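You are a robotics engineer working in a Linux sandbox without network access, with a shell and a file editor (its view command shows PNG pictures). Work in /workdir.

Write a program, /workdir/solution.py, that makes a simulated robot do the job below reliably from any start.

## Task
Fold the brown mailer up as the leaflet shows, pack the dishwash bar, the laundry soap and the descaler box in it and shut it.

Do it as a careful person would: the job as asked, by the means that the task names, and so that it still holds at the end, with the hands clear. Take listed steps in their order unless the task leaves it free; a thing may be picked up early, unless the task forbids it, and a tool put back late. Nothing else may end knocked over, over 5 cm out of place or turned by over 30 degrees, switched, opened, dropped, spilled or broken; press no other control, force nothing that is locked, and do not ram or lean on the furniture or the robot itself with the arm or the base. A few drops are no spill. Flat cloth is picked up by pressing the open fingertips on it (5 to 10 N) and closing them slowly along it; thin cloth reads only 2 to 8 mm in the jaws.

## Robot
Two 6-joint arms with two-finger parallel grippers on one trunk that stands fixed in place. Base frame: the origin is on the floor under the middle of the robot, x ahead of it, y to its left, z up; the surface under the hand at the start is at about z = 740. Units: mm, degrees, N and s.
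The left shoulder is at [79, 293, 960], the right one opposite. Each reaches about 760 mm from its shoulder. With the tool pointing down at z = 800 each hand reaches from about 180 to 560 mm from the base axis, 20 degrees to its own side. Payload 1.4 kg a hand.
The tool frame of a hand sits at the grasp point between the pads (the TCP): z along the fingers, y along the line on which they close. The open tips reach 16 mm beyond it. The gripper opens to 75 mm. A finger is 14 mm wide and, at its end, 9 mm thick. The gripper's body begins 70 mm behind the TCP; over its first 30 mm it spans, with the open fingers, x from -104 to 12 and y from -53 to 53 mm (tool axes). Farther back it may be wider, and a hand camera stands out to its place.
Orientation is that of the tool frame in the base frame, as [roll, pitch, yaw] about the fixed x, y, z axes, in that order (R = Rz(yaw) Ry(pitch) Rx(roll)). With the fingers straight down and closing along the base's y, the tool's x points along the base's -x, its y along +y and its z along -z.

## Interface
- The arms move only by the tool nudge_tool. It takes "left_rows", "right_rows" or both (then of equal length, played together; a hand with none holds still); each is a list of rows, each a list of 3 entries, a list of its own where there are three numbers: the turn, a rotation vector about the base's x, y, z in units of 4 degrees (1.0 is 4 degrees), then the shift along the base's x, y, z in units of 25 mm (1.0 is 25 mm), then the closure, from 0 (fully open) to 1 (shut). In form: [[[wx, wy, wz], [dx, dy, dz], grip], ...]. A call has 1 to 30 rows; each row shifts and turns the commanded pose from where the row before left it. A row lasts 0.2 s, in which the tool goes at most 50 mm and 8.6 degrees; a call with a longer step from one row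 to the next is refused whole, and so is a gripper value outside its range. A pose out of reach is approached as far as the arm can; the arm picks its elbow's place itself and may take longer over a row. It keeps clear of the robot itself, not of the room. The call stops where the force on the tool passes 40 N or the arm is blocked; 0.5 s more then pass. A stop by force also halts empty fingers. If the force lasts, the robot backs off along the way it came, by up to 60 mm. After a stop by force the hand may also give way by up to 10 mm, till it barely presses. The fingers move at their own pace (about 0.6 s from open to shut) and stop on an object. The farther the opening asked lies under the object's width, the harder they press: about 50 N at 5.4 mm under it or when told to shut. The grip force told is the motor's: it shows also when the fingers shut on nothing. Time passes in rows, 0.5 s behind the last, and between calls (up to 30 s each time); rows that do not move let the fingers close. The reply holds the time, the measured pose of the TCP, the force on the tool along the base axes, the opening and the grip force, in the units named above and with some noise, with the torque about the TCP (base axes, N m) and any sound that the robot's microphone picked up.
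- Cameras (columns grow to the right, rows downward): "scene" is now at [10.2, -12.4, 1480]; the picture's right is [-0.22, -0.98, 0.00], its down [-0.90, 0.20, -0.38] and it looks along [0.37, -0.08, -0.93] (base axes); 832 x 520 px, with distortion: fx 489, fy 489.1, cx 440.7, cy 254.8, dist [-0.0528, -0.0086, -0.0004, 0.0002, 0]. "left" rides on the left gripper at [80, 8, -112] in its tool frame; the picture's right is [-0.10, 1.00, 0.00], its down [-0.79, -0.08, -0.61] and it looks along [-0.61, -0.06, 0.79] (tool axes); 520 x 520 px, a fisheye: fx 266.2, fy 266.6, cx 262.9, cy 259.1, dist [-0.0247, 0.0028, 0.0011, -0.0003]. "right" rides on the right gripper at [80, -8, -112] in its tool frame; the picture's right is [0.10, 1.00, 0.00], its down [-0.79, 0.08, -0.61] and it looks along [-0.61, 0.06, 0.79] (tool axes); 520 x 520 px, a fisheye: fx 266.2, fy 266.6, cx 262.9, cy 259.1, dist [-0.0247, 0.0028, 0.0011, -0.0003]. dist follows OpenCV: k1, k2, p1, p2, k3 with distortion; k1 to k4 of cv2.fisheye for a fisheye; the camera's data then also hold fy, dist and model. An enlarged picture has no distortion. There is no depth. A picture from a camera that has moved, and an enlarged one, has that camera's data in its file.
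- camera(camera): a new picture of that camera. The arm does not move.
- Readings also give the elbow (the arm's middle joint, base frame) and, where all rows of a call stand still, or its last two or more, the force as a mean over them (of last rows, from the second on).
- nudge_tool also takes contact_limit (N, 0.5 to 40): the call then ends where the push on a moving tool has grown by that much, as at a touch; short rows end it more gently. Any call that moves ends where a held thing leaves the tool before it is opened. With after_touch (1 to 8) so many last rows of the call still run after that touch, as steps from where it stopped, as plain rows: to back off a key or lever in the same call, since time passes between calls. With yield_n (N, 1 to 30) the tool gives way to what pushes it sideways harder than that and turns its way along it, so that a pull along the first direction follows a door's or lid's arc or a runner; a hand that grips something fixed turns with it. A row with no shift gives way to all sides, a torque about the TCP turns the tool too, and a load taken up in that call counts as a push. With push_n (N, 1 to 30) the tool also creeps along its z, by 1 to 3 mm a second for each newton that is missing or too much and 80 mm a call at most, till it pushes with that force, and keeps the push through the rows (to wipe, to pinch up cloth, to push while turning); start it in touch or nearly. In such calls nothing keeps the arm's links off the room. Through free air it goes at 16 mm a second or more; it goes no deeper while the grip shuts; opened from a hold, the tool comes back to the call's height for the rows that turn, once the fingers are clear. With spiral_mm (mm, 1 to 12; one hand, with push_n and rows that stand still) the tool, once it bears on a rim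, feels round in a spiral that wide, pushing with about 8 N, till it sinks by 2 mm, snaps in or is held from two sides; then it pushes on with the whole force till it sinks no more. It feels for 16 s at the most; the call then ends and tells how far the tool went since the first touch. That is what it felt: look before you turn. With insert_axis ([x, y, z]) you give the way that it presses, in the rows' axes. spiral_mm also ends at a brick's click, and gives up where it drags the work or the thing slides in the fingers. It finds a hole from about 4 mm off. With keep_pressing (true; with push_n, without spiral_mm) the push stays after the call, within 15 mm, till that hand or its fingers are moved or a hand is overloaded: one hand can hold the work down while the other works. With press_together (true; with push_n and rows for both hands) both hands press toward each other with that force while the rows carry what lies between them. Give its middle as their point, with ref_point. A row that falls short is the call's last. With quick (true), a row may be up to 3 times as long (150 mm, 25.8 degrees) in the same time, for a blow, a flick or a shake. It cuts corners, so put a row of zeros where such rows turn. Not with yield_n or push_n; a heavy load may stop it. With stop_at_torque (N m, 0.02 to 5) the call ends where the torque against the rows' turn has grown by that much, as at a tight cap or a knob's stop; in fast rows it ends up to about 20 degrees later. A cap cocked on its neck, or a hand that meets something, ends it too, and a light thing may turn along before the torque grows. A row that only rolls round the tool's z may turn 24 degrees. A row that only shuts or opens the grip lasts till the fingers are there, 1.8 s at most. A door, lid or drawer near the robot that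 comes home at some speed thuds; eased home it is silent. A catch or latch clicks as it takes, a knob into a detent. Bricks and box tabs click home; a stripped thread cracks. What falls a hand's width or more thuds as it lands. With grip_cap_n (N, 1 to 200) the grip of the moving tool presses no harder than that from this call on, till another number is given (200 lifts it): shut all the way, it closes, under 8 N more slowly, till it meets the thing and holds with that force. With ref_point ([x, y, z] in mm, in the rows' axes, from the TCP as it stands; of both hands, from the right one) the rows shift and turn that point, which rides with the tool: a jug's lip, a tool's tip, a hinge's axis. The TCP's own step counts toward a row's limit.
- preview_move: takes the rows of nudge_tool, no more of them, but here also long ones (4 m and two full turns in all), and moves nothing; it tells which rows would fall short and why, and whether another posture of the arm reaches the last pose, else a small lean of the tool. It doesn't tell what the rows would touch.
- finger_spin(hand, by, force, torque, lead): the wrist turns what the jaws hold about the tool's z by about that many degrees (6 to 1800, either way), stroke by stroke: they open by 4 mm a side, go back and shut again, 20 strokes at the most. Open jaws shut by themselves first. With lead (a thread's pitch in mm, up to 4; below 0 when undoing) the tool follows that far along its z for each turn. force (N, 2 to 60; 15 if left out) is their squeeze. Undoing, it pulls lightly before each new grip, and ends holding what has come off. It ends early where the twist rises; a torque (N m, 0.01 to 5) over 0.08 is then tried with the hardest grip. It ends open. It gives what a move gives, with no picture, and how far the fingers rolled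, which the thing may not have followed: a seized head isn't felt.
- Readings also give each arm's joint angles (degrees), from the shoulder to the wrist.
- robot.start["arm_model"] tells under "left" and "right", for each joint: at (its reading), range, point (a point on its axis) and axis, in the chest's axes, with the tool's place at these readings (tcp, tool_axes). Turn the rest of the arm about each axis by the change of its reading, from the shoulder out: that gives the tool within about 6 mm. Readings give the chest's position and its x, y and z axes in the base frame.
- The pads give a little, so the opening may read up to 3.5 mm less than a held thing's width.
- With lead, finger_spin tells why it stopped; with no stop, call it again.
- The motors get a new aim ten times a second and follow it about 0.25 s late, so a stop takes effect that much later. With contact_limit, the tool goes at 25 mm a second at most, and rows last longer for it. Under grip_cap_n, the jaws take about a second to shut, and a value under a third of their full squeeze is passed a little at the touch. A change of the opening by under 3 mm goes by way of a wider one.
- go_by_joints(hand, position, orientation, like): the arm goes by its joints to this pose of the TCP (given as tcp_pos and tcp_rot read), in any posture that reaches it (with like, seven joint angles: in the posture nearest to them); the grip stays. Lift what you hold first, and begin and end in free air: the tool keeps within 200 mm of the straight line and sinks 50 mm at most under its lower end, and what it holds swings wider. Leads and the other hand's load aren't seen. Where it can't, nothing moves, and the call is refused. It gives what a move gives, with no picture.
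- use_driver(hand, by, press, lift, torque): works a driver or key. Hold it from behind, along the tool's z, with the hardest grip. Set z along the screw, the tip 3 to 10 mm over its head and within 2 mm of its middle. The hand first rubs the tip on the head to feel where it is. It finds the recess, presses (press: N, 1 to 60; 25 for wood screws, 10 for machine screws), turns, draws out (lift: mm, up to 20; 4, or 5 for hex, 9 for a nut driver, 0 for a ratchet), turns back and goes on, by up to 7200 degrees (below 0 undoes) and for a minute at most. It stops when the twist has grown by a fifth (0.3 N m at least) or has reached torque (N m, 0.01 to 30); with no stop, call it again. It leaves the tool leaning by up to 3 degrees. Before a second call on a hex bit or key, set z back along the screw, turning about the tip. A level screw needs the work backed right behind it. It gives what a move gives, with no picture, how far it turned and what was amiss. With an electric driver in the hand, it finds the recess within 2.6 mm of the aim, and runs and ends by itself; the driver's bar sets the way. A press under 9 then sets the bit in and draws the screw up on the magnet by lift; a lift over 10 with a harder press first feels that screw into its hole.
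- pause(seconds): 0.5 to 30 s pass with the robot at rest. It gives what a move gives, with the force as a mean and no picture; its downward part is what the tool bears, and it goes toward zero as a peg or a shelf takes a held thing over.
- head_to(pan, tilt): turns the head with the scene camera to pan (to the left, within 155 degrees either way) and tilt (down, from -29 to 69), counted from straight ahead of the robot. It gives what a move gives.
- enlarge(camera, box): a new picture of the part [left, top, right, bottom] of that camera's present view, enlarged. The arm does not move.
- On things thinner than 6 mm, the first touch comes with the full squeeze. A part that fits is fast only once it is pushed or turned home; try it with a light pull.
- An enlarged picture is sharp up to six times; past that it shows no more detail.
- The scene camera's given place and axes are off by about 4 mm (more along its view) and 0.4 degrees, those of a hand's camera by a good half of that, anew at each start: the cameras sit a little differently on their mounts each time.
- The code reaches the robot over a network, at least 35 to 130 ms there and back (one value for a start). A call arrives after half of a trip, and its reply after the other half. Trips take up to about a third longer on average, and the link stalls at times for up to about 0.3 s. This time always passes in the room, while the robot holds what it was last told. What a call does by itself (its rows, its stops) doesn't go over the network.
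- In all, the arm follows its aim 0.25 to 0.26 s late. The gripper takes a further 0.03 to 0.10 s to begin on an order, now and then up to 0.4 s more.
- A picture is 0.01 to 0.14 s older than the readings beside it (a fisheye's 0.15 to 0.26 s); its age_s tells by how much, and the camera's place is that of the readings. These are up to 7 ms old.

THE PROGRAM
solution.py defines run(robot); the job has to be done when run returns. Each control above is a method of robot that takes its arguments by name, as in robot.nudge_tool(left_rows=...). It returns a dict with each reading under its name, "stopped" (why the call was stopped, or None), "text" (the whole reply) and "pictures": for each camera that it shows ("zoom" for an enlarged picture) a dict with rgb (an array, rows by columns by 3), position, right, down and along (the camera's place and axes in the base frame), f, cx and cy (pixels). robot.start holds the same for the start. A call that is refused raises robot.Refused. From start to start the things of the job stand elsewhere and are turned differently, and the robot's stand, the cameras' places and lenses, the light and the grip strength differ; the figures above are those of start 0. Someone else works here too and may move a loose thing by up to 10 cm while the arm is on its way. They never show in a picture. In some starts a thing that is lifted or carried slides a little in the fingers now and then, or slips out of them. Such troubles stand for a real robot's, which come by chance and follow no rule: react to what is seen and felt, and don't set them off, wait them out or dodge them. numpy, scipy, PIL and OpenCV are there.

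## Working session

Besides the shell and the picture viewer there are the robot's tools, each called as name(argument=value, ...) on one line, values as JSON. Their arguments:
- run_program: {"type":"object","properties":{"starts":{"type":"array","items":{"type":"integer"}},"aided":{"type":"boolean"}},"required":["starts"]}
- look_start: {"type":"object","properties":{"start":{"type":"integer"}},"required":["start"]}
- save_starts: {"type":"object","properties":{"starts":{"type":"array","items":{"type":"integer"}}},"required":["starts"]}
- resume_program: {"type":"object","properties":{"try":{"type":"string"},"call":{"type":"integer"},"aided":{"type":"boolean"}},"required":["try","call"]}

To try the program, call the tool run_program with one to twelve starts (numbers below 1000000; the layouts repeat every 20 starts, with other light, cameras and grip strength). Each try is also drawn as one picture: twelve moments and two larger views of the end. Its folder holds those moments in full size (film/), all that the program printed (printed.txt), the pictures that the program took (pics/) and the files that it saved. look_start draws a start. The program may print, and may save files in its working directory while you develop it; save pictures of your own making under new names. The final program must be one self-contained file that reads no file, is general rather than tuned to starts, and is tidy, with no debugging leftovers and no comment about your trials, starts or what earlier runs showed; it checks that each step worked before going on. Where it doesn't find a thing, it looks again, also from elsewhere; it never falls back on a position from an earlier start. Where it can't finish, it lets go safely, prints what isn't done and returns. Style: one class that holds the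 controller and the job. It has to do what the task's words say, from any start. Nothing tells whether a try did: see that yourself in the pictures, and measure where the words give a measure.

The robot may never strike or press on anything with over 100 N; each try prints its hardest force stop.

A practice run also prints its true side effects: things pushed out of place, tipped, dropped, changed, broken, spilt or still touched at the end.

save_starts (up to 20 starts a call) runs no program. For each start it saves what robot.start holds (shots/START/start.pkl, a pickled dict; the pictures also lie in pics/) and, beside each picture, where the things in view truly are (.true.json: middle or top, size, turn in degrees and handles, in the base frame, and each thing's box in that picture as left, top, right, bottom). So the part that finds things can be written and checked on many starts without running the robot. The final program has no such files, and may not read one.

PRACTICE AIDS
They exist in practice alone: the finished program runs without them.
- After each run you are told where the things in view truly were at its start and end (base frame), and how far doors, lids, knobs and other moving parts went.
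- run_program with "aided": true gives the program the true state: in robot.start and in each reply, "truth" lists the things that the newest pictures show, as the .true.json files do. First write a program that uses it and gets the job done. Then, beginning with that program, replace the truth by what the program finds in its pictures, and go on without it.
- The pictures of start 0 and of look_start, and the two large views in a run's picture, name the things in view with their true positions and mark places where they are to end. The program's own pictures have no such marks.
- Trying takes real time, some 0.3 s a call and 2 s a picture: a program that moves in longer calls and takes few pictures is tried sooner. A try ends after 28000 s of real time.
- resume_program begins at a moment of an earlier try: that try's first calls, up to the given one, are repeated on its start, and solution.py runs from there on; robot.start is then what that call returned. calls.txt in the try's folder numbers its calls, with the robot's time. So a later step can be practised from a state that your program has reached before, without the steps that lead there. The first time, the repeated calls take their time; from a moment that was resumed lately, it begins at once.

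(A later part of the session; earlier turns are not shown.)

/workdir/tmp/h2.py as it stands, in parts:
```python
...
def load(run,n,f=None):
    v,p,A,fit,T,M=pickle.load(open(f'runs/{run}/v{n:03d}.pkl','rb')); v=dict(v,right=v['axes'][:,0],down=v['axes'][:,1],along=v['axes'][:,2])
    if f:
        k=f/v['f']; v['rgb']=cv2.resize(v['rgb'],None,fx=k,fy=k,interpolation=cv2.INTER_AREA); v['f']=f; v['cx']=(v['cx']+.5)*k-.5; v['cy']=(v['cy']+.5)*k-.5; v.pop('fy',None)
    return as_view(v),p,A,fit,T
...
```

run_program(starts=[20,21,22,24,28,30,32,39], aided=true)

```text
start 20: the program ran to its end; ended at 813 s after 531 calls; force stops 0; side effects: none; picture: runs/120_start20/film.png
truly, at the start (base frame, mm): brown mailer middle [272.0, -117.0, 741.0], turned -77.0 degrees; dishwash bar middle [530.0, 202.0, 752.0], turned 95.0 degrees; brown mailer inside top [276.0, -116.0, 743.0], turned -77.0 degrees; laundry soap middle [446.0, 190.0, 752.0], turned 98.0 degrees; descaler box middle [362.0, 177.0, 752.0], turned 102.0 degrees; bath cleaner card middle [196.0, 524.0, 778.0], turned -90.0 degrees; brown mailer back wall middle [368.0, -94.0, 741.0], turned to -0.0 degrees (shut 90.0, open 0.0); floor wash card middle [196.0, 636.0, 778.0], turned -90.0 degrees; brown mailer left back ear middle [335.0, 37.0, 741.0], turned to 0.0 degrees (shut 90.0, open 0.0); brown mailer left outer wall middle [240.0, 20.0, 741.0], turned to 0.0 degrees (shut 90.0, open 0.0); brown mailer lid middle [461.0, -72.0, 741.0], turned to 0.0 degrees (shut 90.0, open 0.0); brown mailer front wall middle [177.0, -139.0, 741.0], turned to 0.0 degrees (shut 90.0, open 0.0); brown mailer right back ear middle [397.0, -225.0, 741.0], turned to 0.0 degrees (shut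 90.0, open 0.0); brown mailer left wall top middle [232.0, 54.0, 741.0], turned to 0.0 degrees (shut 90.0, open 0.0); shelf divider middle [310.0, 347.0, 775.0], turned 0.0 degrees; brown mailer left lid wing middle [435.0, 46.0, 741.0], turned to 0.0 degrees (shut 90.0, open 0.0)
truly, at the end (base frame, mm): brown mailer middle [334.0, -66.0, 741.0], turned -111.0 degrees; dishwash bar middle [310.0, -122.0, 751.0], turned -21.0 degrees; brown mailer inside top [338.0, -67.0, 743.0], turned -111.0 degrees; laundry soap middle [329.0, -78.0, 751.0], turned 161.0 degrees; descaler box middle [354.0, -13.0, 751.0], turned 160.0 degrees; bath cleaner card middle [196.0, 524.0, 778.0], turned -90.0 degrees; shelf divider middle [260.0, 347.0, 775.0], turned 0.0 degrees; shelf divider middle [310.0, 347.0, 775.0], turned 0.0 degrees; shelf divider middle [360.0, 347.0, 775.0], turned 0.0 degrees; shelf divider middle [410.0, 347.0, 775.0], turned 0.0 degrees; divider holder middle [360.0, 347.0, 750.0], turned -90.0 degrees; shelf divider middle [460.0, 347.0, 775.0], turned 0.0 degrees; card holder middle [195.0, 692.0, 750.0], turned -90.0 degrees; brown mailer right wall top middle [296.0, -164.0, 805.0], turned to 87.5 degrees (shut 90.0, open 0.0); brown mailer right outer wall middle [295.0, -167.0, 773.0], turned to 89.5 degrees (shut 90.0, open 0.0); brown mailer right lid wing middle [304.0, -159.0, 778.0], turned to 89.1 degrees (shut 90.0, open 0.0)
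truly, parts that move: brown mailer back wall turns from 90 (shut) to 0 (open) degrees: -0 at the start, -0 to 145.5 on the way, 86.1 at the end; brown mailer left back ear turns from 90 (shut) to 0 (open) degrees: 0 at the start, -21.1 to 152.9 on the way, 89.5 at the end; brown mailer left outer wall turns from 90 (shut) to 0 (open) degrees: 0 at the start, 0 to 90.4 on the way, 89.6 at the end; brown mailer lid turns from 90 (shut) to 0 (open) degrees: 0 at the start, -123.7 to 96 on the way, 95.9 at the end; brown mailer front wall turns from 90 (shut) to 0 (open) degrees: 0 at the start, 0 to 143.4 on the way, 86.2 at the end; brown mailer right back ear turns from 90 (shut) to 0 (open) degrees: 0 at the start, -21.1 to 160 on the way, 89.5 at the end; brown mailer left wall top turns from 90 (shut) to 0 (open) degrees: 0 at the start, 0 to 99.1 on the way, 84.2 at the end; brown mailer left lid wing turns from 90 (shut) to 0 (open) degrees: 0 at the start, 0 to 172 on the way, 92.5 at the end
[ready 25] [wr 65 95/94] [wl 92 93/93] [z 121 72/73 -69/-70] [start 153 25/25] [front 175 84/84] [lfe 199 89/90] [lbe 223 91/91] [rfe 247 91/91] [rbe 271 96/95 66/67 77/77] [stood 293 43/44 85/85] (stop 308 slid) ( 316 heard: click, click) [right 326 83/89 97/90] [second 347 41/43] (stop 360 slid) (stop 362 slid) ( 375 heard: click, click) [left 381 83/84 97/95] [packed 449] [lid 468 -6/-7] [tuck 495 67/69] [shut 531 92/96 87/86]

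start 21: the program ran to its end; ended at 843 s after 542 calls; force stops 0; side effects: none; picture: runs/120_start21/film.png
truly, at the start (base frame, mm): brown mailer middle [221.0, -178.0, 741.0], turned -94.0 degrees; dishwash bar middle [232.0, 182.0, 752.0], turned -95.0 degrees; brown mailer inside top [225.0, -179.0, 743.0], turned -94.0 degrees; laundry soap middle [317.0, 180.0, 752.0], turned -91.0 degrees; descaler box middle [402.0, 178.0, 752.0], turned -88.0 degrees; picking tray middle [317.0, 180.0, 745.0], turned -91.0 degrees; brown mailer left inner wall middle [235.0, 30.0, 741.0], turned to 0.0 degrees (shut 90.0, open 0.0); brown mailer left wall top middle [233.0, -4.0, 741.0], turned to 0.0 degrees (shut 90.0, open 0.0); brown mailer left back ear middle [326.0, -50.0, 741.0], turned to 0.0 degrees (shut 90.0, open 0.0); brown mailer left outer wall middle [230.0, -39.0, 741.0], turned to 0.0 degrees (shut 90.0, open 0.0); brown mailer back wall middle [319.0, -185.0, 741.0], turned to -0.0 degrees (shut 90.0, open 0.0); brown mailer left lid wing middle [425.0, -71.0, 741.0], turned to 0.0 degrees (shut 90.0, open 0.0); brown mailer left front ear middle [133.0, -38.0, 741.0], turned to 0.0 degrees (shut 90.0, open 0.0); brown mailer front wall middle [124.0, -172.0, 741.0], turned to 0.0 degrees (shut 90.0, open 0.0); brown mailer lid middle [415.0, -191.0, 741.0], turned to -0.0 degrees (shut 90.0, open 0.0); shelf divider middle [310.0, 397.0, 775.0], turned 0.0 degrees
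truly, at the end (base frame, mm): brown mailer middle [325.0, -76.0, 741.0], turned -108.0 degrees; dishwash bar middle [301.0, -131.0, 751.0], turned -18.0 degrees; brown mailer inside top [329.0, -77.0, 743.0], turned -108.0 degrees; laundry soap middle [327.0, -74.0, 751.0], turned -18.0 degrees; descaler box middle [344.0, -17.0, 751.0], turned -19.0 degrees; shelf divider middle [260.0, 397.0, 775.0], turned 0.0 degrees; shelf divider middle [310.0, 397.0, 775.0], turned 0.0 degrees; shelf divider middle [360.0, 397.0, 775.0], turned 0.0 degrees; bath cleaner card middle [196.0, 574.0, 778.0], turned -90.0 degrees; shelf divider middle [410.0, 397.0, 775.0], turned 0.0 degrees; divider holder middle [360.0, 397.0, 750.0], turned -90.0 degrees; shelf divider middle [460.0, 397.0, 775.0], turned 0.0 degrees; brown mailer right wall top middle [293.0, -176.0, 804.0], turned to 91.2 degrees (shut 90.0, open 0.0); card holder middle [195.0, 742.0, 750.0], turned -90.0 degrees; brown mailer right outer wall middle [292.0, -179.0, 773.0], turned to 89.6 degrees (shut 90.0, open 0.0); brown mailer right inner wall middle [294.0, -172.0, 773.0], turned to 88.1 degrees (shut 90.0, open 0.0)
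truly, parts that move: brown mailer left inner wall turns from 90 (shut) to 0 (open) degrees: 0 at the start, 0 to 111.3 on the way, 86.8 at the end; brown mailer left wall top turns from 90 (shut) to 0 (open) degrees: 0 at the start, 0 to 99.6 on the way, 92.6 at the end; brown mailer left back ear turns from 90 (shut) to 0 (open) degrees: 0 at the start, -19.1 to 152.8 on the way, 89.6 at the end; brown mailer left outer wall turns from 90 (shut) to 0 (open) degrees: 0 at the start, -0.3 to 90.4 on the way, 89.6 at the end; brown mailer back wall turns from 90 (shut) to 0 (open) degrees: -0 at the start, -0.1 to 144.8 on the way, 87 at the end; brown mailer left lid wing turns from 90 (shut) to 0 (open) degrees: 0 at the start, 0 to 172 on the way, 93 at the end; brown mailer left front ear turns from 90 (shut) to 0 (open) degrees: 0 at the start, -37.4 to 164.3 on the way, 89.6 at the end; brown mailer front wall turns from 90 (shut) to 0 (open) degrees: 0 at the start, 0 to 149.3 on the way, 89.5 at the end
[ready 25] [wr 78 95/94] [wl 105 94/94] [z 134 72/73 -69/-69] [start 166 25/25] [front 187 88/88] [lfe 211 97/98] [lbe 235 91/90] [rfe 259 98/98] [rbe 283 92/91 64/65 87/87] [stood 305 44/45 88/88] (stop 320 slid) ( 328 heard: click, click) [right 338 83/90 97/90] [second 359 40/40] (stop 371 slid) (stop 374 slid) ( 387 heard: click, click) [left 393 83/93 97/87] [packed 460] [lid 479 -4/-5] [tuck 506 67/68] [shut 542 87/95 87/87]

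start 22: the program ran to its end; ended at 869 s after 561 calls; force stops 2, the hardest at 40 N; side effects: none; picture: runs/120_start22/film.png
truly, at the start (base frame, mm): brown mailer middle [325.0, -84.0, 741.0], turned -100.0 degrees; dishwash bar middle [571.0, 237.0, 752.0], turned 91.0 degrees; brown mailer inside top [329.0, -85.0, 743.0], turned -100.0 degrees; laundry soap middle [486.0, 231.0, 752.0], turned 94.0 degrees; descaler box middle [402.0, 225.0, 752.0], turned 97.0 degrees; brown mailer front wall middle [229.0, -67.0, 741.0], turned to 0.0 degrees (shut 90.0, open 0.0); brown mailer back wall middle [422.0, -101.0, 741.0], turned to -0.0 degrees (shut 90.0, open 0.0); shelf divider middle [360.0, 397.0, 775.0], turned 0.0 degrees; brown mailer left inner wall middle [361.0, 122.0, 741.0], turned to 0.0 degrees (shut 90.0, open 0.0); brown mailer left outer wall middle [349.0, 54.0, 741.0], turned to 0.0 degrees (shut 90.0, open 0.0); brown mailer right outer wall middle [301.0, -222.0, 741.0], turned to 0.0 degrees (shut 90.0, open 0.0); shelf divider middle [410.0, 397.0, 775.0], turned 0.0 degrees; brown mailer left wall top middle [355.0, 88.0, 741.0], turned to 0.0 degrees (shut 90.0, open 0.0); brown mailer left front ear middle [253.0, 65.0, 741.0], turned to -0.0 degrees (shut 90.0, open 0.0); brown mailer right front ear middle [206.0, -200.0, 741.0], turned to -0.0 degrees (shut 90.0, open 0.0); brown mailer left back ear middle [444.0, 32.0, 741.0], turned to 0.0 degrees (shut 90.0, open 0.0)
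truly, at the end (base frame, mm): brown mailer middle [333.0, -73.0, 741.0], turned -115.0 degrees; dishwash bar middle [304.0, -128.0, 751.0], turned -25.0 degrees; brown mailer inside top [336.0, -75.0, 743.0], turned -115.0 degrees; laundry soap middle [325.0, -80.0, 751.0], turned -25.0 degrees; descaler box middle [355.0, -18.0, 751.0], turned -25.0 degrees; bath cleaner card middle [296.0, 574.0, 778.0], turned -90.0 degrees; shelf divider middle [360.0, 397.0, 775.0], turned 0.0 degrees; shelf divider middle [410.0, 397.0, 775.0], turned 0.0 degrees; floor wash card middle [296.0, 686.0, 778.0], turned -90.0 degrees; shelf divider middle [460.0, 397.0, 775.0], turned 0.0 degrees; divider holder middle [460.0, 397.0, 750.0], turned -90.0 degrees; shelf divider middle [510.0, 397.0, 775.0], turned 0.0 degrees; card holder middle [295.0, 742.0, 750.0], turned -90.0 degrees; brown mailer right wall top middle [288.0, -168.0, 805.0], turned to 86.3 degrees (shut 90.0, open 0.0); brown mailer right outer wall middle [286.0, -171.0, 773.0], turned to 89.5 degrees (shut 90.0, open 0.0); shelf divider middle [560.0, 397.0, 775.0], turned 0.0 degrees
truly, parts that move: brown mailer front wall turns from 90 (shut) to 0 (open) degrees: 0 at the start, 0 to 149.8 on the way, 87 at the end; brown mailer back wall turns from 90 (shut) to 0 (open) degrees: -0 at the start, -0 to 144.5 on the way, 84.7 at the end; brown mailer left inner wall turns from 90 (shut) to 0 (open) degrees: 0 at the start, 0 to 111.9 on the way, 98.4 at the end; brown mailer left outer wall turns from 90 (shut) to 0 (open) degrees: 0 at the start, 0 to 90.4 on the way, 89.6 at the end; brown mailer right outer wall turns from 90 (shut) to 0 (open) degrees: 0 at the start, 0 to 90.5 on the way, 89.5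 at the end; brown mailer left wall top turns from 90 (shut) to 0 (open) degrees: 0 at the start, 0 to 99.5 on the way, 80.8 at the end; brown mailer left front ear turns from 90 (shut) to 0 (open) degrees: -0 at the start, -39.8 to 154.4 on the way, 89.6 at the end; brown mailer right front ear turns from 90 (shut) to 0 (open) degrees: -0 at the start, -39.8 to 159.9 on the way, 89.6 at the end
[ready 25] [wr 79 96/96] [wl 106 93/93] [z 134 72/72 -68/-69] [start 166 26/26] (stop 176 row 15 (right hand): the force on the t) (stop 198 row 9 (right hand): the force on the to) [front 209 89/89] [lfe 233 91/92] [lbe 257 91/91] [rfe 281 95/95] [rbe 305 92/91 61/63 80/80] [stood 327 43/44 87/87] ( 349 heard: click, click) [right 359 83/87 97/92] [second 380 42/42] (stop 393 slid) ( 407 heard: click, click) [left 413 83/80 97/99] [packed 479] [lid 498 -4/-3] [tuck 525 68/69] [shut 561 91/97 87/85]

start 24: the program ran to its end; ended at 838 s after 565 calls; force stops 1, the hardest at 40 N; side effects: none; picture: runs/120_start24/film.png
truly, at the start (base frame, mm): brown mailer middle [285.0, -275.0, 741.0], turned -74.0 degrees; dishwash bar middle [292.0, 187.0, 752.0], turned -98.0 degrees; brown mailer inside top [288.0, -273.0, 743.0], turned -74.0 degrees; laundry soap middle [377.0, 180.0, 752.0], turned -95.0 degrees; descaler box middle [462.0, 173.0, 752.0], turned -91.0 degrees; brown mailer back wall middle [379.0, -248.0, 741.0], turned to -0.0 degrees (shut 90.0, open 0.0); brown mailer left back ear middle [341.0, -118.0, 741.0], turned to 0.0 degrees (shut 90.0, open 0.0); brown mailer left outer wall middle [246.0, -140.0, 741.0], turned to 0.0 degrees (shut 90.0, open 0.0); brown mailer left inner wall middle [228.0, -73.0, 741.0],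 turned to 0.0 degrees (shut 90.0, open 0.0); brown mailer lid middle [472.0, -221.0, 741.0], turned to 0.0 degrees (shut 90.0, open 0.0); brown mailer left wall top middle [237.0, -106.0, 741.0], turned to 0.0 degrees (shut 90.0, open 0.0); brown mailer left lid wing middle [440.0, -105.0, 741.0], turned to 0.0 degrees (shut 90.0, open 0.0); picking tray middle [377.0, 180.0, 745.0], turned -95.0 degrees; brown mailer front wall middle [191.0, -301.0, 741.0], turned to 0.0 degrees (shut 90.0, open 0.0); brown mailer right back ear middle [414.0, -378.0, 741.0], turned to 0.0 degrees (shut 90.0, open 0.0); brown mailer left front ear middle [155.0, -171.0, 741.0], turned to -0.0 degrees (shut 90.0, open 0.0)
truly, at the end (base frame, mm): brown mailer middle [346.0, -61.0, 741.0], turned -111.0 degrees; dishwash bar middle [324.0, -114.0, 751.0], turned -22.0 degrees; brown mailer inside top [349.0, -62.0, 743.0], turned -111.0 degrees; laundry soap middle [347.0, -56.0, 751.0], turned -24.0 degrees; descaler box middle [372.0, -10.0, 751.0], turned -20.0 degrees; bath cleaner card middle [196.0, 524.0, 778.0], turned -90.0 degrees; shelf divider middle [260.0, 347.0, 775.0], turned 0.0 degrees; shelf divider middle [310.0, 347.0, 775.0], turned 0.0 degrees; shelf divider middle [360.0, 347.0, 775.0], turned 0.0 degrees; shelf divider middle [410.0, 347.0, 775.0], turned 0.0 degrees; divider holder middle [360.0, 347.0, 750.0], turned -90.0 degrees; shelf divider middle [460.0, 347.0, 775.0], turned 0.0 degrees; card holder middle [195.0, 692.0, 750.0], turned -90.0 degrees; brown mailer right wall top middle [307.0, -159.0, 805.0], turned to 86.2 degrees (shut 90.0, open 0.0); brown mailer right outer wall middle [306.0, -162.0, 773.0], turned to 89.5 degrees (shut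 90.0, open 0.0); brown mailer right inner wall middle [309.0, -155.0, 774.0], turned to 93.1 degrees (shut 90.0, open 0.0)
truly, parts that move: brown mailer back wall turns from 90 (shut) to 0 (open) degrees: -0 at the start, -0 to 144.9 on the way, 85.5 at the end; brown mailer left back ear turns from 90 (shut) to 0 (open) degrees: 0 at the start, -19.3 to 154.7 on the way, 89.5 at the end; brown mailer left outer wall turns from 90 (shut) to 0 (open) degrees: 0 at the start, -0.7 to 90.4 on the way, 89.5 at the end; brown mailer left inner wall turns from 90 (shut) to 0 (open) degrees: 0 at the start, 0 to 111.5 on the way, 93.5 at the end; brown mailer lid turns from 90 (shut) to 0 (open) degrees: 0 at the start, -121 to 96.6 on the way, 96.5 at the end; brown mailer left wall top turns from 90 (shut) to 0 (open) degrees: 0 at the start, 0 to 99.5 on the way, 85.9 at the end; brown mailer left lid wing turns from 90 (shut) to 0 (open) degrees: 0 at the start, 0 to 172 on the way, 92 at the end; brown mailer front wall turns from 90 (shut) to 0 (open) degrees: 0 at the start, 0 to 146.9 on the way, 87.6 at the end
[ready 25] [wr 77 94/93] [wl 118 93/93] (stop 129 row 1 (left hand): the force on the too) [z 148 72/73 -66/-66] [start 180 25/26] [front 201 87/87] [lfe 225 88/90] [lbe 249 92/92] [rfe 273 92/91] [rbe 297 93/92 64/64 77/77] [stood 319 41/43 87/87] (stop 334 slid) ( 342 heard: click, click) [right 354 83/88 97/92] [second 377 38/42] (stop 391 slid) ( 404 heard: click, click) [left 412 83/86 97/94] [packed 483] [lid 502 -4/-5] [tuck 529 67/68] [shut 565 92/96 87/86]

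start 28: the program ran to its end; ended at 841 s after 564 calls; force stops 1, the hardest at 40 N; side effects: none; picture: runs/120_start28/film.png
truly, at the start (base frame, mm): brown mailer middle [235.0, -159.0, 741.0], turned -92.0 degrees; dishwash bar middle [426.0, 243.0, 752.0], turned 70.0 degrees; brown mailer inside top [239.0, -159.0, 743.0], turned -92.0 degrees; laundry soap middle [345.0, 267.0, 752.0], turned 74.0 degrees; descaler box middle [263.0, 291.0, 752.0], turned 77.0 degrees; brown mailer left outer wall middle [241.0, -19.0, 741.0], turned to 0.0 degrees (shut 90.0, open 0.0); brown mailer left wall top middle [242.0, 16.0, 741.0], turned to 0.0 degrees (shut 90.0, open 0.0); brown mailer left back ear middle [337.0, -28.0, 741.0], turned to 0.0 degrees (shut 90.0, open 0.0); brown mailer left inner wall middle [244.0, 50.0, 741.0], turned to 0.0 degrees (shut 90.0, open 0.0); brown mailer left front ear middle [144.0, -20.0, 741.0], turned to -0.0 degrees (shut 90.0, open 0.0); brown mailer back wall middle [333.0, -163.0, 741.0], turned to -0.0 degrees (shut 90.0, open 0.0); picking tray middle [345.0, 267.0, 745.0], turned 74.0 degrees; brown mailer front wall middle [138.0, -155.0, 741.0], turned to 0.0 degrees (shut 90.0, open 0.0); brown mailer left lid wing middle [436.0, -47.0, 741.0], turned to 0.0 degrees (shut 90.0, open 0.0); brown mailer lid middle [430.0, -167.0, 741.0], turned to -0.0 degrees (shut 90.0, open 0.0); shelf divider middle [310.0, 447.0, 775.0], turned 0.0 degrees
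truly, at the end (base frame, mm): brown mailer middle [310.0, -68.0, 741.0], turned -112.0 degrees; dishwash bar middle [286.0, -124.0, 751.0], turned -21.0 degrees; brown mailer inside top [314.0, -70.0, 743.0], turned -112.0 degrees; laundry soap middle [310.0, -78.0, 751.0], turned -21.0 degrees; descaler box middle [330.0, -12.0, 751.0], turned -22.0 degrees; shelf divider middle [260.0, 447.0, 775.0], turned 0.0 degrees; shelf divider middle [310.0, 447.0, 775.0], turned 0.0 degrees; shelf divider middle [360.0, 447.0, 775.0], turned 0.0 degrees; shelf divider middle [410.0, 447.0, 775.0], turned 0.0 degrees; divider holder middle [360.0, 447.0, 750.0], turned -90.0 degrees; shelf divider middle [460.0, 447.0, 775.0], turned 0.0 degrees; picking tray middle [345.0, 267.0, 745.0], turned 74.0 degrees; brown mailer right wall top middle [270.0, -166.0, 804.0], turned to 91.5 degrees (shut 90.0, open 0.0); brown mailer right outer wall middle [269.0, -169.0, 773.0], turned to 89.5 degrees (shut 90.0, open 0.0); brown mailer right lid wing middle [278.0, -161.0, 778.0], turned to 89.1 degrees (shut 90.0, open 0.0); brown mailer right inner wall middle [272.0, -162.0, 773.0], turned to 87.8 degrees (shut 90.0, open 0.0)
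truly, parts that move: brown mailer left outer wall turns from 90 (shut) to 0 (open) degrees: 0 at the start, 0 to 90.4 on the way, 89.5 at the end; brown mailer left wall top turns from 90 (shut) to 0 (open) degrees: 0 at the start, 0 to 99.3 on the way, 92.5 at the end; brown mailer left back ear turns from 90 (shut) to 0 (open) degrees: 0 at the start, -18.4 to 152.9 on the way, 89.5 at the end; brown mailer left inner wall turns from 90 (shut) to 0 (open) degrees: 0 at the start, 0 to 111.2 on the way, 86.9 at the end; brown mailer left front ear turns from 90 (shut) to 0 (open) degrees: -0 at the start, -27.9 to 165.7 on the way, 89.6 at the end; brown mailer back wall turns from 90 (shut) to 0 (open) degrees: -0 at the start, -0.1 to 144.5 on the way, 86.1 at the end; brown mailer front wall turns from 90 (shut) to 0 (open) degrees: 0 at the start, 0 to 147 on the way, 86.9 at the end; brown mailer left lid wing turns from 90 (shut) to 0 (open) degrees: 0 at the start, 0 to 172 on the way, 95 at the end
[ready 25] [wr 78 96/94] [wl 121 95/96] [z 150 72/73 -67/-68] [start 182 24/24] (stop 192 row 10 (right hand): the force on the t) [front 203 86/86] [lfe 227 97/99] [lbe 251 91/91] [rfe 275 92/92] [rbe 299 92/91 67/67 78/78] [stood 321 41/44 86/86] (stop 335 slid) (stop 337 slid) ( 345 heard: click, click) [right 355 83/93 97/87] [second 376 42/44] (stop 389 slid) (stop 390 slid) ( 404 heard: click, click) [left 410 83/93 97/87] [packed 481] [lid 500 -5/-6] [tuck 527 67/68] [shut 564 92/96 87/86]

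start 30: the program ran to its end; ended at 780 s after 529 calls; force stops 0; side effects: none; picture: runs/120_start30/film.png
truly, at the start (base frame, mm): brown mailer middle [306.0, -153.0, 741.0], turned -72.0 degrees; dishwash bar middle [605.0, 286.0, 752.0], turned 83.0 degrees; brown mailer inside top [310.0, -152.0, 743.0], turned -72.0 degrees; laundry soap middle [520.0, 291.0, 752.0], turned 87.0 degrees; descaler box middle [435.0, 296.0, 752.0], turned 90.0 degrees; brown mailer left outer wall middle [264.0, -20.0, 741.0], turned to 0.0 degrees (shut 90.0, open 0.0); brown mailer left wall top middle [253.0, 13.0, 741.0], turned to 0.0 degrees (shut 90.0, open 0.0); brown mailer left front ear middle [173.0, -54.0, 741.0], turned to -0.0 degrees (shut 90.0, open 0.0); brown mailer left inner wall middle [243.0, 46.0, 741.0], turned to 0.0 degrees (shut 90.0, open 0.0); brown mailer left back ear middle [358.0, 4.0, 741.0], turned to 0.0 degrees (shut 90.0, open 0.0); shelf divider middle [310.0, 447.0, 775.0], turned 0.0 degrees; brown mailer front wall middle [213.0, -183.0, 741.0], turned to 0.0 degrees (shut 90.0, open 0.0); brown mailer back wall middle [400.0, -124.0, 741.0], turned to -0.0 degrees (shut 90.0, open 0.0); shelf divider middle [360.0, 447.0, 775.0], turned 0.0 degrees; bath cleaner card middle [246.0, 624.0, 778.0], turned -90.0 degrees; shelf divider middle [410.0, 447.0, 775.0], turned 0.0 degrees
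truly, at the end (base frame, mm): brown mailer middle [351.0, -71.0, 741.0], turned -111.0 degrees; dishwash bar middle [330.0, -128.0, 751.0], turned -20.0 degrees; brown mailer inside top [355.0, -73.0, 743.0], turned -111.0 degrees; laundry soap middle [351.0, -81.0, 751.0], turned -21.0 degrees; descaler box middle [375.0, -16.0, 751.0], turned -21.0 degrees; shelf divider middle [310.0, 447.0, 775.0], turned 0.0 degrees; shelf divider middle [360.0, 447.0, 775.0], turned 0.0 degrees; shelf divider middle [410.0, 447.0, 775.0], turned 0.0 degrees; bath cleaner card middle [246.0, 624.0, 778.0], turned -90.0 degrees; divider holder middle [410.0, 447.0, 750.0], turned -90.0 degrees; shelf divider middle [460.0, 447.0, 775.0], turned 0.0 degrees; shelf divider middle [510.0, 447.0, 775.0], turned 0.0 degrees; brown mailer right wall top middle [313.0, -169.0, 805.0], turned to 84.3 degrees (shut 90.0, open 0.0); brown mailer right outer wall middle [312.0, -173.0, 773.0], turned to 89.6 degrees (shut 90.0, open 0.0); brown mailer right inner wall middle [315.0, -166.0, 774.0], turned to 95.0 degrees (shut 90.0, open 0.0); brown mailer right lid wing middle [319.0, -161.0, 779.0], turned to 93.2 degrees (shut 90.0, open 0.0)
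truly, parts that move: brown mailer left outer wall turns from 90 (shut) to 0 (open) degrees: 0 at the start, 0 to 90.5 on the way, 89.6 at the end; brown mailer left wall top turns from 90 (shut) to 0 (open) degrees: 0 at the start, 0 to 99.1 on the way, 87 at the end; brown mailer left front ear turns from 90 (shut) to 0 (open) degrees: -0 at the start, -32.4 to 153.2 on the way, 89.6 at the end; brown mailer left inner wall turns from 90 (shut) to 0 (open) degrees: 0 at the start, 0 to 111 on the way, 92.3 at the end; brown mailer left back ear turns from 90 (shut) to 0 (open) degrees: 0 at the start, -24.5 to 161 on the way, 89.6 at the end; brown mailer front wall turns from 90 (shut) to 0 (open) degrees: 0 at the start, 0 to 148.1 on the way, 88.1 at the end; brown mailer back wall turns from 90 (shut) to 0 (open) degrees: -0 at the start, -0.1 to 146.8 on the way, 88.7 at the end; brown mailer right inner wall turns from 90 (shut) to 0 (open) degrees: 0 at the start, -0.1 to 112 on the way, 95 at the end
[ready 25] [wr 65 95/94] [wl 92 94/93] [z 121 74/74 -71/-71] [start 153 23/23] [front 174 87/87] [lfe 198 90/90] [lbe 222 96/96] [rfe 246 92/92] [rbe 270 95/95 64/65 79/79] [stood 292 44/45 87/87] (stop 307 slid) ( 315 heard: click, click) [right 325 83/84 97/95] [second 346 42/44] (stop 360 slid) ( 373 heard: click, click) [left 379 83/87 97/92] [packed 446] [lid 465 -5/-7] [tuck 492 67/69] [shut 529 87/93 87/89]

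start 32: the program ran to its end; ended at 789 s after 548 calls; force stops 0; side effects: none; picture: runs/120_start32/film.png
truly, at the start (base frame, mm): brown mailer middle [376.0, -54.0, 741.0], turned -97.0 degrees; dishwash bar middle [590.0, 146.0, 752.0], turned 8.0 degrees; brown mailer inside top [380.0, -55.0, 743.0], turned -97.0 degrees; laundry soap middle [572.0, 230.0, 752.0], turned 12.0 degrees; descaler box middle [555.0, 313.0, 752.0], turned 15.0 degrees; brown mailer front wall middle [279.0, -42.0, 741.0], turned to 0.0 degrees (shut 90.0, open 0.0); brown mailer right front ear middle [263.0, -176.0, 741.0], turned to -0.0 degrees (shut 90.0, open 0.0); brown mailer left front ear middle [298.0, 92.0, 741.0], turned to -0.0 degrees (shut 90.0, open 0.0); brown mailer right outer wall middle [358.0, -193.0, 741.0], turned to 0.0 degrees (shut 90.0, open 0.0); brown mailer left outer wall middle [394.0, 85.0, 741.0], turned to 0.0 degrees (shut 90.0, open 0.0); brown mailer right wall top middle [354.0, -228.0, 741.0], turned to 0.0 degrees (shut 90.0, open 0.0); brown mailer back wall middle [474.0, -67.0, 741.0], turned to -0.0 degrees (shut 90.0, open 0.0); brown mailer left inner wall middle [403.0, 153.0, 741.0], turned to 0.0 degrees (shut 90.0, open 0.0); brown mailer left wall top middle [399.0, 119.0, 741.0], turned to 0.0 degrees (shut 90.0, open 0.0); brown mailer right inner wall middle [349.0, -262.0, 741.0], turned to 0.0 degrees (shut 90.0, open 0.0); brown mailer right back ear middle [455.0, -200.0, 741.0], turned to 0.0 degrees (shut 90.0, open 0.0)
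truly, at the end (base frame, mm): brown mailer middle [330.0, -73.0, 741.0], turned -119.0 degrees; dishwash bar middle [297.0, -120.0, 751.0], turned -28.0 degrees; brown mailer inside top [334.0, -75.0, 743.0], turned -119.0 degrees; laundry soap middle [327.0, -83.0, 751.0], turned -28.0 degrees; descaler box middle [358.0, -20.0, 751.0], turned -27.0 degrees; shelf divider middle [360.0, 447.0, 775.0], turned 0.0 degrees; bath cleaner card middle [296.0, 624.0, 778.0], turned -90.0 degrees; shelf divider middle [410.0, 447.0, 775.0], turned 0.0 degrees; shelf divider middle [460.0, 447.0, 775.0], turned 0.0 degrees; divider holder middle [460.0, 447.0, 750.0], turned -90.0 degrees; shelf divider middle [510.0, 447.0, 775.0], turned 0.0 degrees; shelf divider middle [560.0, 447.0, 775.0], turned 0.0 degrees; brown mailer right wall top middle [280.0, -165.0, 805.0], turned to 89.6 degrees (shut 90.0, open 0.0); brown mailer right outer wall middle [278.0, -168.0, 773.0], turned to 89.6 degrees (shut 90.0, open 0.0); brown mailer right lid wing middle [287.0, -160.0, 779.0], turned to 89.1 degrees (shut 90.0, open 0.0); card holder middle [295.0, 792.0, 750.0], turned -90.0 degrees
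truly, parts that move: brown mailer front wall turns from 90 (shut) to 0 (open) degrees: 0 at the start, 0 to 146.8 on the way, 91.2 at the end; brown mailer right front ear turns from 90 (shut) to 0 (open) degrees: -0 at the start, -27.9 to 157.1 on the way, 89.6 at the end; brown mailer left front ear turns from 90 (shut) to 0 (open) degrees: -0 at the start, -27.9 to 155.5 on the way, 89.6 at the end; brown mailer right outer wall turns from 90 (shut) to 0 (open) degrees: 0 at the start, 0 to 90.4 on the way, 89.6 at the end; brown mailer left outer wall turns from 90 (shut) to 0 (open) degrees: 0 at the start, -0.1 to 90.5 on the way, 89.6 at the end; brown mailer right wall top turns from 90 (shut) to 0 (open) degrees: 0 at the start, -0.1 to 99.4 on the way, 89.6 at the end; brown mailer back wall turns from 90 (shut) to 0 (open) degrees: -0 at the start, -0.1 to 145.2 on the way, 87.4 at the end; brown mailer left inner wall turns from 90 (shut) to 0 (open) degrees: 0 at the start, 0 to 110.8 on the way, 97.8 at the end
[ready 25] [wr 77 95/94] [wl 104 94/93] [z 134 73/74 -68/-69] [start 166 24/24] [front 187 86/86] [lfe 211 91/91] [lbe 235 95/94] [rfe 259 93/93] [rbe 283 91/91 64/65 77/77] [stood 305 44/45 87/87] ( 327 heard: click, click) [right 337 83/92 97/87] [second 358 42/43] (stop 370 slid) (stop 372 slid) (stop 373 slid) (stop 374 slid) (stop 376 slid) ( 389 heard: click, click) [left 395 83/81 97/98] [packed 466] [lid 485 -5/-7] [tuck 512 66/68] [shut 548 89/95 87/87]

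start 39: the program ran to its end; ended at 862 s after 577 calls; force stops 2, the hardest at 40 N; side effects: offer fin2 tipped; offer fin2 was pushed out of place; picture: runs/120_start39/film.png
truly, at the start (base frame, mm): brown mailer middle [432.0, -200.0, 741.0], turned -97.0 degrees; dishwash bar middle [481.0, 129.0, 752.0], turned -93.0 degrees; brown mailer inside top [436.0, -201.0, 743.0], turned -97.0 degrees; laundry soap middle [566.0, 129.0, 752.0], turned -90.0 degrees; descaler box middle [651.0, 130.0, 752.0], turned -86.0 degrees; bath cleaner card middle [346.0, 474.0, 778.0], turned -90.0 degrees; brown mailer front wall middle [335.0, -188.0, 741.0], turned to 0.0 degrees (shut 90.0, open 0.0); brown mailer left front ear middle [353.0, -54.0, 741.0], turned to -0.0 degrees (shut 90.0, open 0.0); floor wash card middle [346.0, 586.0, 778.0], turned -90.0 degrees; brown mailer left outer wall middle [450.0, -61.0, 741.0], turned to 0.0 degrees (shut 90.0, open 0.0); shelf divider middle [410.0, 297.0, 775.0], turned 0.0 degrees; brown mailer left wall top middle [454.0, -27.0, 741.0], turned to 0.0 degrees (shut 90.0, open 0.0); brown mailer right front ear middle [320.0, -322.0, 741.0], turned to -0.0 degrees (shut 90.0, open 0.0); brown mailer left inner wall middle [458.0, 7.0, 741.0], turned to 0.0 degrees (shut 90.0, open 0.0); card holder middle [345.0, 642.0, 750.0], turned -90.0 degrees; shelf divider middle [460.0, 297.0, 775.0], turned 0.0 degrees
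truly, at the end (base frame, mm): brown mailer middle [344.0, -76.0, 741.0], turned -114.0 degrees; dishwash bar middle [319.0, -130.0, 751.0], turned -23.0 degrees; brown mailer inside top [348.0, -78.0, 743.0], turned -114.0 degrees; laundry soap middle [340.0, -82.0, 751.0], turned -22.0 degrees; descaler box middle [368.0, -21.0, 751.0], turned -23.0 degrees; bath cleaner card middle [346.0, 474.0, 778.0], turned -90.0 degrees; floor wash card middle [346.0, 586.0, 778.0], turned -90.0 degrees; card holder middle [345.0, 642.0, 750.0], turned -90.0 degrees; shelf divider middle [410.0, 298.0, 775.0], turned 0.0 degrees; toilet gel card middle [346.0, 698.0, 778.0], turned -90.0 degrees; shelf divider middle [460.0, 298.0, 775.0], turned 0.0 degrees; brown mailer right wall top middle [302.0, -173.0, 805.0], turned to 89.0 degrees (shut 90.0, open 0.0); shelf divider middle [497.0, 257.0, 778.0], turned -4.0 degrees; brown mailer right outer wall middle [301.0, -176.0, 773.0], turned to 89.5 degrees (shut 90.0, open 0.0); brown mailer right lid wing middle [309.0, -167.0, 778.0], turned to 89.9 degrees (shut 90.0, open 0.0); divider holder middle [510.0, 298.0, 750.0], turned -90.0 degrees
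truly, parts that move: brown mailer front wall turns from 90 (shut) to 0 (open) degrees: 0 at the start, -0.1 to 144.8 on the way, 85.3 at the end; brown mailer left front ear turns from 90 (shut) to 0 (open) degrees: -0 at the start, -23 to 151.5 on the way, 89.5 at the end; brown mailer left outer wall turns from 90 (shut) to 0 (open) degrees: 0 at the start, -3.5 to 90.4 on the way, 89.5 at the end; brown mailer left wall top turns from 90 (shut) to 0 (open) degrees: 0 at the start, -1 to 98.7 on the way, 90.7 at the end; brown mailer right front ear turns from 90 (shut) to 0 (open) degrees: -0 at the start, -23 to 154.5 on the way, 89.5 at the end; brown mailer left inner wall turns from 90 (shut) to 0 (open) degrees: 0 at the start, -0.7 to 110.2 on the way, 88.7 at the end; brown mailer right inner wall turns from 90 (shut) to 0 (open) degrees: 0 at the start, 0 to 112 on the way, 90.4 at the end; brown mailer right wall top turns from 90 (shut) to 0 (open) degrees: 0 at the start, -0.1 to 99.4 on the way, 89 at the end
[ready 25] [wr 77 94/93] [wl 104 95/96] [z 132 71/72 -67/-68] [start 164 24/24] (stop 174 row 9 (right hand): the force on the to) (stop 175 row 12 (right hand): the force on the t) [front 186 85/85] [lfe 210 89/89] [lbe 234 90/91] [rfe 258 91/91] [rbe 282 94/93 61/62 77/77] [stood 304 41/44 85/86] (stop 319 slid) ( 327 heard: click, click) [right 337 83/93 97/86] [second 381 39/78] ( 407 heard: click, click) [left 413 83/82 97/98] [packed 492] [lid 511 -5/-6] [tuck 538 67/68] [shut 577 92/95 87/87]
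```

```bash
cd /workdir; python3 - <<'E'
import pickle,numpy as np
L=pickle.load(open('runs/120_start39/log.pkl','rb'))
last=None
for n,k,r in L:
    T=[(tuple(np.round(t['centre']).astype(int))) for t in r.get('truth',[]) if t['name']=='shelf divider']
    if T and T!=last: print(n,k,T); last=T
E
grep -n "" runs/120_start39/notes.txt | sed -n '/MARK right/,/MARK packed/p' | grep -v "  look" | cut -c1-220 | head -90
```

```text
1 nudge_tool [(np.int64(410), np.int64(297), np.int64(775)), (np.int64(460), np.int64(297), np.int64(775)), (np.int64(510), np.int64(297), np.int64(775))]
75 nudge_tool [(np.int64(410), np.int64(297), np.int64(775)), (np.int64(460), np.int64(297), np.int64(775))]
78 nudge_tool [(np.int64(410), np.int64(297), np.int64(775))]
102 nudge_tool [(np.int64(410), np.int64(297), np.int64(775)), (np.int64(460), np.int64(297), np.int64(775))]
162 nudge_tool [(np.int64(410), np.int64(297), np.int64(775))]
338 nudge_tool [(np.int64(460), np.int64(297), np.int64(775)), (np.int64(410), np.int64(297), np.int64(775)), (np.int64(510), np.int64(297), np.int64(775))]
349 nudge_tool [(np.int64(510), np.int64(277), np.int64(775)), (np.int64(460), np.int64(297), np.int64(775)), (np.int64(410), np.int64(297), np.int64(775))]
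350 nudge_tool [(np.int64(510), np.int64(277), np.int64(775))]
355 nudge_tool [(np.int64(510), np.int64(277), np.int64(775)), (np.int64(460), np.int64(297), np.int64(775))]
356 nudge_tool [(np.int64(410), np.int64(297), np.int64(775)), (np.int64(460), np.int64(297), np.int64(775)), (np.int64(510), np.int64(277), np.int64(775))]
361 nudge_tool [(np.int64(510), np.int64(277), np.int64(775)), (np.int64(460), np.int64(297), np.int64(775)), (np.int64(410), np.int64(297), np.int64(775)), (np.int64(560), np.int64(297), np.int64(775)), (np.int64(610), np.int64(297), np.int64(775))]
362 nudge_tool [(np.int64(510), np.int64(277), np.int64(775)), (np.int64(460), np.int64(297), np.int64(775))]
367 nudge_tool [(np.int64(510), np.int64(279), np.int64(775)), (np.int64(460), np.int64(297), np.int64(775)), (np.int64(410), np.int64(297), np.int64(775))]
368 nudge_tool [(np.int64(502), np.int64(258), np.int64(778))]
372 nudge_tool [(np.int64(501), np.int64(257), np.int64(779)), (np.int64(460), np.int64(297), np.int64(775)), (np.int64(410), np.int64(297), np.int64(775))]
373 nudge_tool [(np.int64(501), np.int64(257), np.int64(779))]
376 nudge_tool [(np.int64(501), np.int64(257), np.int64(779)), (np.int64(460), np.int64(297), np.int64(775))]
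377 nudge_tool [(np.int64(501), np.int64(257), np.int64(779))]
378 nudge_tool [(np.int64(501), np.int64(257), np.int64(779)), (np.int64(460), np.int64(297), np.int64(775))]
379 nudge_tool [(np.int64(410), np.int64(297), np.int64(775)), (np.int64(460), np.int64(297), np.int64(775)), (np.int64(501), np.int64(257), np.int64(779))]
387 nudge_tool [(np.int64(501), np.int64(257), np.int64(779)), (np.int64(460), np.int64(297), np.int64(775))]
389 nudge_tool [(np.int64(497), np.int64(257), np.int64(778)), (np.int64(460), np.int64(298), np.int64(775)), (np.int64(410), np.int64(298), np.int64(775))]
411 nudge_tool [(np.int64(410), np.int64(298), np.int64(775)), (np.int64(460), np.int64(298), np.int64(775))]
416 nudge_tool [(np.int64(497), np.int64(257), np.int64(778)), (np.int64(460), np.int64(298), np.int64(775)), (np.int64(410), np.int64(298), np.int64(775)), (np.int64(561), np.int64(298), np.int64(775))]
436 nudge_tool [(np.int64(410), np.int64(298), np.int64(775)), (np.int64(460), np.int64(298), np.int64(775)), (np.int64(497), np.int64(257), np.int64(778))]
438 nudge_tool [(np.int64(497), np.int64(257), np.int64(778)), (np.int64(561), np.int64(298), np.int64(775)), (np.int64(611), np.int64(298), np.int64(775)), (np.int64(460), np.int64(298), np.int64(775))]
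457 nudge_tool [(np.int64(410), np.int64(298), np.int64(775)), (np.int64(460), np.int64(298), np.int64(775)), (np.int64(497), np.int64(257), np.int64(778))]
459 nudge_tool [(np.int64(611), np.int64(298), np.int64(775)), (np.int64(561), np.int64(298), np.int64(775)), (np.int64(497), np.int64(257), np.int64(778)), (np.int64(460), np.int64(298), np.int64(775))]
463 nudge_tool [(np.int64(611), np.int64(298), np.int64(775)), (np.int64(497), np.int64(257), np.int64(778)), (np.int64(561), np.int64(298), np.int64(775)), (np.int64(460), np.int64(298), np.int64(775))]
468 nudge_tool [(np.int64(410), np.int64(298), np.int64(775)), (np.int64(460), np.int64(298), np.int64(775)), (np.int64(497), np.int64(257), np.int64(778))]
470 nudge_tool [(np.int64(497), np.int64(257), np.int64(778)), (np.int64(611), np.int64(298), np.int64(775)), (np.int64(561), np.int64(298), np.int64(775)), (np.int64(460), np.int64(298), np.int64(775))]
472 nudge_tool [(np.int64(611), np.int64(298), np.int64(775)), (np.int64(497), np.int64(257), np.int64(778)), (np.int64(561), np.int64(298), np.int64(775)), (np.int64(460), np.int64(298), np.int64(775))]
473 nudge_tool [(np.int64(497), np.int64(257), np.int64(778)), (np.int64(611), np.int64(298), np.int64(775)), (np.int64(561), np.int64(298), np.int64(775)), (np.int64(460), np.int64(298), np.int64(775))]
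475 nudge_tool [(np.int64(611), np.int64(298), np.int64(775)), (np.int64(497), np.int64(257), np.int64(778)), (np.int64(561), np.int64(298), np.int64(775)), (np.int64(460), np.int64(298), np.int64(775))]
477 nudge_tool [(np.int64(497), np.int64(257), np.int64(778)), (np.int64(611), np.int64(298), np.int64(775)), (np.int64(561), np.int64(298), np.int64(775)), (np.int64(460), np.int64(298), np.int64(775))]
488 nudge_tool [(np.int64(410), np.int64(298), np.int64(775)), (np.int64(460), np.int64(298), np.int64(775)), (np.int64(497), np.int64(257), np.int64(778))]
571 nudge_tool [(np.int64(410), np.int64(298), np.int64(775))]
577 nudge_tool [(np.int64(410), np.int64(298), np.int64(775)), (np.int64(460), np.int64(298), np.int64(775)), (np.int64(497), np.int64(257), np.int64(778))]
160:MARK right 337 fw=86 lfe=86 low=1 rfe=90 riw=86 rwt=93 row=90 bw=88 l=-67 rbe=90 rlw=90 lbe=91 llw=95 M=(356,-190,-105,0)
162:342 grasp r:103,-20,33 lag-2,0,1 F0,0,1 w8.7 riw=88 M=(357,-187,-106,0)
163:343 carried r:108,-21,32 lag3,2,-1 F4,0,9 w8.7 low=0 rwt=92 M=(348,-79,-113,7)
164:345 under l:-230,-18,34 lag-10,-3,-3 F-6,2,2 w0.2 low=-4 lwt=-1 liw=-1 M=(346,-81,-114,7)
165:346 set l:-208,-18,58 lag0,-2,0 F0,-1,-2 w0.2 r:106,-21,31 lag0,0,2 F4,-2,12 w8.7 low=11 lwt=3 liw=2 rwt=93 M=(347,-80,-114,0)
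166:347 up l:-115,-17,113 lag-1,-2,-2 F0,1,0 w0.2 r:106,-21,31 lag0,0,2 F3,0,12 w8.7 
170:inspect 360 seen/true {'left outer': (7, 11)}
172:365 grasp r:103,-20,31 lag-2,0,-1 F-1,0,0 w8.6 low=1 lwt=2 riw=90 rwt=91 M=(350,-77,-114,1)
173:366 carried r:107,-20,34 lag3,0,-1 F1,0,2 w8.6 liw=1 M=(349,-77,-114,8)
174:368 under l:-231,-18,32 lag-11,-3,-4 F-7,0,5 w0.2 liw=2 rwt=90 M=(345,-85,-114,6)
175:369 set l:-216,-17,49 lag-7,-1,-9 F-5,2,0 w0.2 r:109,-22,33 lag4,0,2 F7,0,12 w9.0 low=15 lwt=16 liw=14 riw=88 rwt=92 M=(347,-82,-114,0)
176:370 up l:-116,-16,110 lag-2,-1,-4 F-1,4,1 w0.2 r:109,-22,33 lag4,-1,2 F5,1,10 w9.0 lfe=88 low=77 lwt=17 liw=8 lbe=90
178:inspect 381 seen/true {'left outer': (39, 78)}
179:MARK second 381 fw=86 lfe=88 low=78 lwt=8 rfe=90 liw=1 riw=89 rwt=90 row=90 bw=88 l=-67 rbe=90 rlw=90 lbe=90 llw=95 M=(349,-78,-114,0)
181:385 grasp r:105,-18,33 lag0,2,1 F1,-1,1 w8.7 riw=90 l=-68 M=(350,-77,-114,0)
183:390 b165 l:-90,-20,75 lag1,4,3 F1,0,3 w65.5 lfe=90 low=90 lwt=62 liw=13
184:391 w l:-93,-20,61 lag3,4,4 F0,2,1 w58.4 low=83 lwt=83 liw=12
185:392 w66 l:-88,-21,61 lag-10,2,-2 F-5,-1,0 w40.3 low=90 lwt=85 liw=8 M=(350,-78,-114,0)
186:393 w62 l:-92,-21,59 lag-7,3,0 F-2,0,3 w30.4 lwt=92 liw=9
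187:394 w55 l:-93,-22,56 lag-6,3,3 F-6,-2,8 w26.2 lwt=98 liw=14 M=(349,-79,-114,0)
188:395 w46 l:-94,-21,50 lag-8,2,5 F-4,-2,10 w23.5 lwt=99 liw=35
189:396 w30 l:-94,-20,35 lag-11,0,3 F-5,-3,7 w23.6 liw=56
190:397 w14 l:-91,-18,18 lag-11,0,1 F-4,-3,4 w28.5 lwt=98 liw=60
191:398 pinch l:-102,-18,19 lag-3,2,3 F-2,-6,6 w8.7 lwt=70 liw=110 M=(350,-79,-114,0)
192:404 up l:-102,-15,53 lag0,3,0 F1,2,1 w14.5 lwt=72 liw=101 rwt=89 M=(349,-80,-114,14)
193:406 shut l:-101,-15,53 lag1,3,0 F-1,-1,1 w8.5 lwt=70 liw=110 bw=87 M=(349,-83,-114,14)
194:407 wrung l:-80,-8,46 lag19,3,3 F-1,0,10 w17.3 lwt=82 liw=99 M=(351,-110,-113,10)
196:MARK left 413 fw=86 lfe=90 low=90 lwt=82 rfe=90 liw=98 riw=90 rwt=89 row=90 bw=87 l=-68 rbe=90 rlw=90 lbe=90 llw=95 M=(353,-86,-117,0)
197:415 lie -253,16,26 -289,91,28 -328,167,32 
198:417 seen (array([482.6, 146.6, 752. ]), 88.36341857910156) 0 [37. 60.] l:-252,14,55 lag1,-2,2 F0,0,2 w74.8 
199:418 follow [-1.  1. -0.] l:-253,10,32 lag1,-1,3 F0,-1,1 w69.9 
200:422 took l:-253,11,6 lag0,-1,0 F0,1,1 w47.3 
202:426 over l:56,-5,105 lag1,-3,0 F0,0,0 w47.3 l=-69
203:427 follow [-1.  3. -0.] l:57,-6,72 lag1,-3,0 F1,1,1 w47.3 
204:428 follow [-1.  1. -0.] l:57,-4,72 lag1,-3,0 F-1,-2,-1 w47.3 
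205:432 down l:55,-4,11 lag0,-3,0 F0,0,0 w47.3 
206:437 lie 55,-3,90 -289,93,27 -328,169,31 
207:439 seen (array([566.4, 146. , 752. ]), 91.73570466041565) 0 [38. 60.] l:-287,92,55 lag2,-1,3 F1,-5,1 w73.2 
208:440 follow [-2.  1. -0.] l:-288,88,30 lag2,-1,1 F0,2,1 w67.5 
209:444 took l:-289,88,8 lag1,-1,1 F0,-4,-1 w44.1 
211:448 over l:-4,-3,104 lag0,0,2 F1,-1,0 w44.1 
212:449 follow [ 1. -0. -0.] l:-7,-3,70 lag-1,0,1 F0,0,0 w44.1 
213:453 down l:-6,-2,8 lag0,1,0 F1,3,0 w44.1 
214:458 lie 57,-3,90 -7,-2,90 -326,170,31 
215:460 seen (array([653.8, 145.3, 752. ]), 95.19442892074585) 15 [60. 60.] l:-328,170,67 lag-2,0,0 F1,-6,0 w73.0 
216:463 slid l:-304,134,24 lag-3,18,12 F-2,5,3 w0.1 
217:466 seen None 5 [60. 60.] l:-306,136,59 lag-1,1,1 F1,-5,0 w74.9 
218:471 seen (array([610.6, 144.8, 752. ]), 94.96974086761475) 10 [60. 60.] l:-305,134,65 lag-2,0,3 F1,-1,1 w74.9 
219:472 follow [ 1. -2. -0.] l:-307,132,32 lag-1,2,2 F1,-3,0 w72.1 
220:476 took l:-308,131,13 lag-1,1,1 F0,1,0 w50.2 
222:480 over l:-65,-2,106 lag-1,0,0 F0,1,0 w50.2 
223:481 follow [ 1. -1. -0.] l:-65,-2,75 lag-1,1,3 F0,-1,0 w50.2 
224:484 down l:-60,-1,22 lag-2,2,3 F-1,-1,1 w50.2 lwt=91 liw=88 M=(354,-84,-117,0)
225:489 lie 53,-3,90 2,-1,90 -66,2,89 M=(355,-82,-118,0)
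227:MARK packed 492 fw=86 lfe=90 low=90 lwt=91 rfe=90 liw=88 riw=90 rwt=89 row=90 bw=87 l=-69 rbe=90 rlw=90 lbe=90 llw=95 M=(355,-82,-118,0)
```

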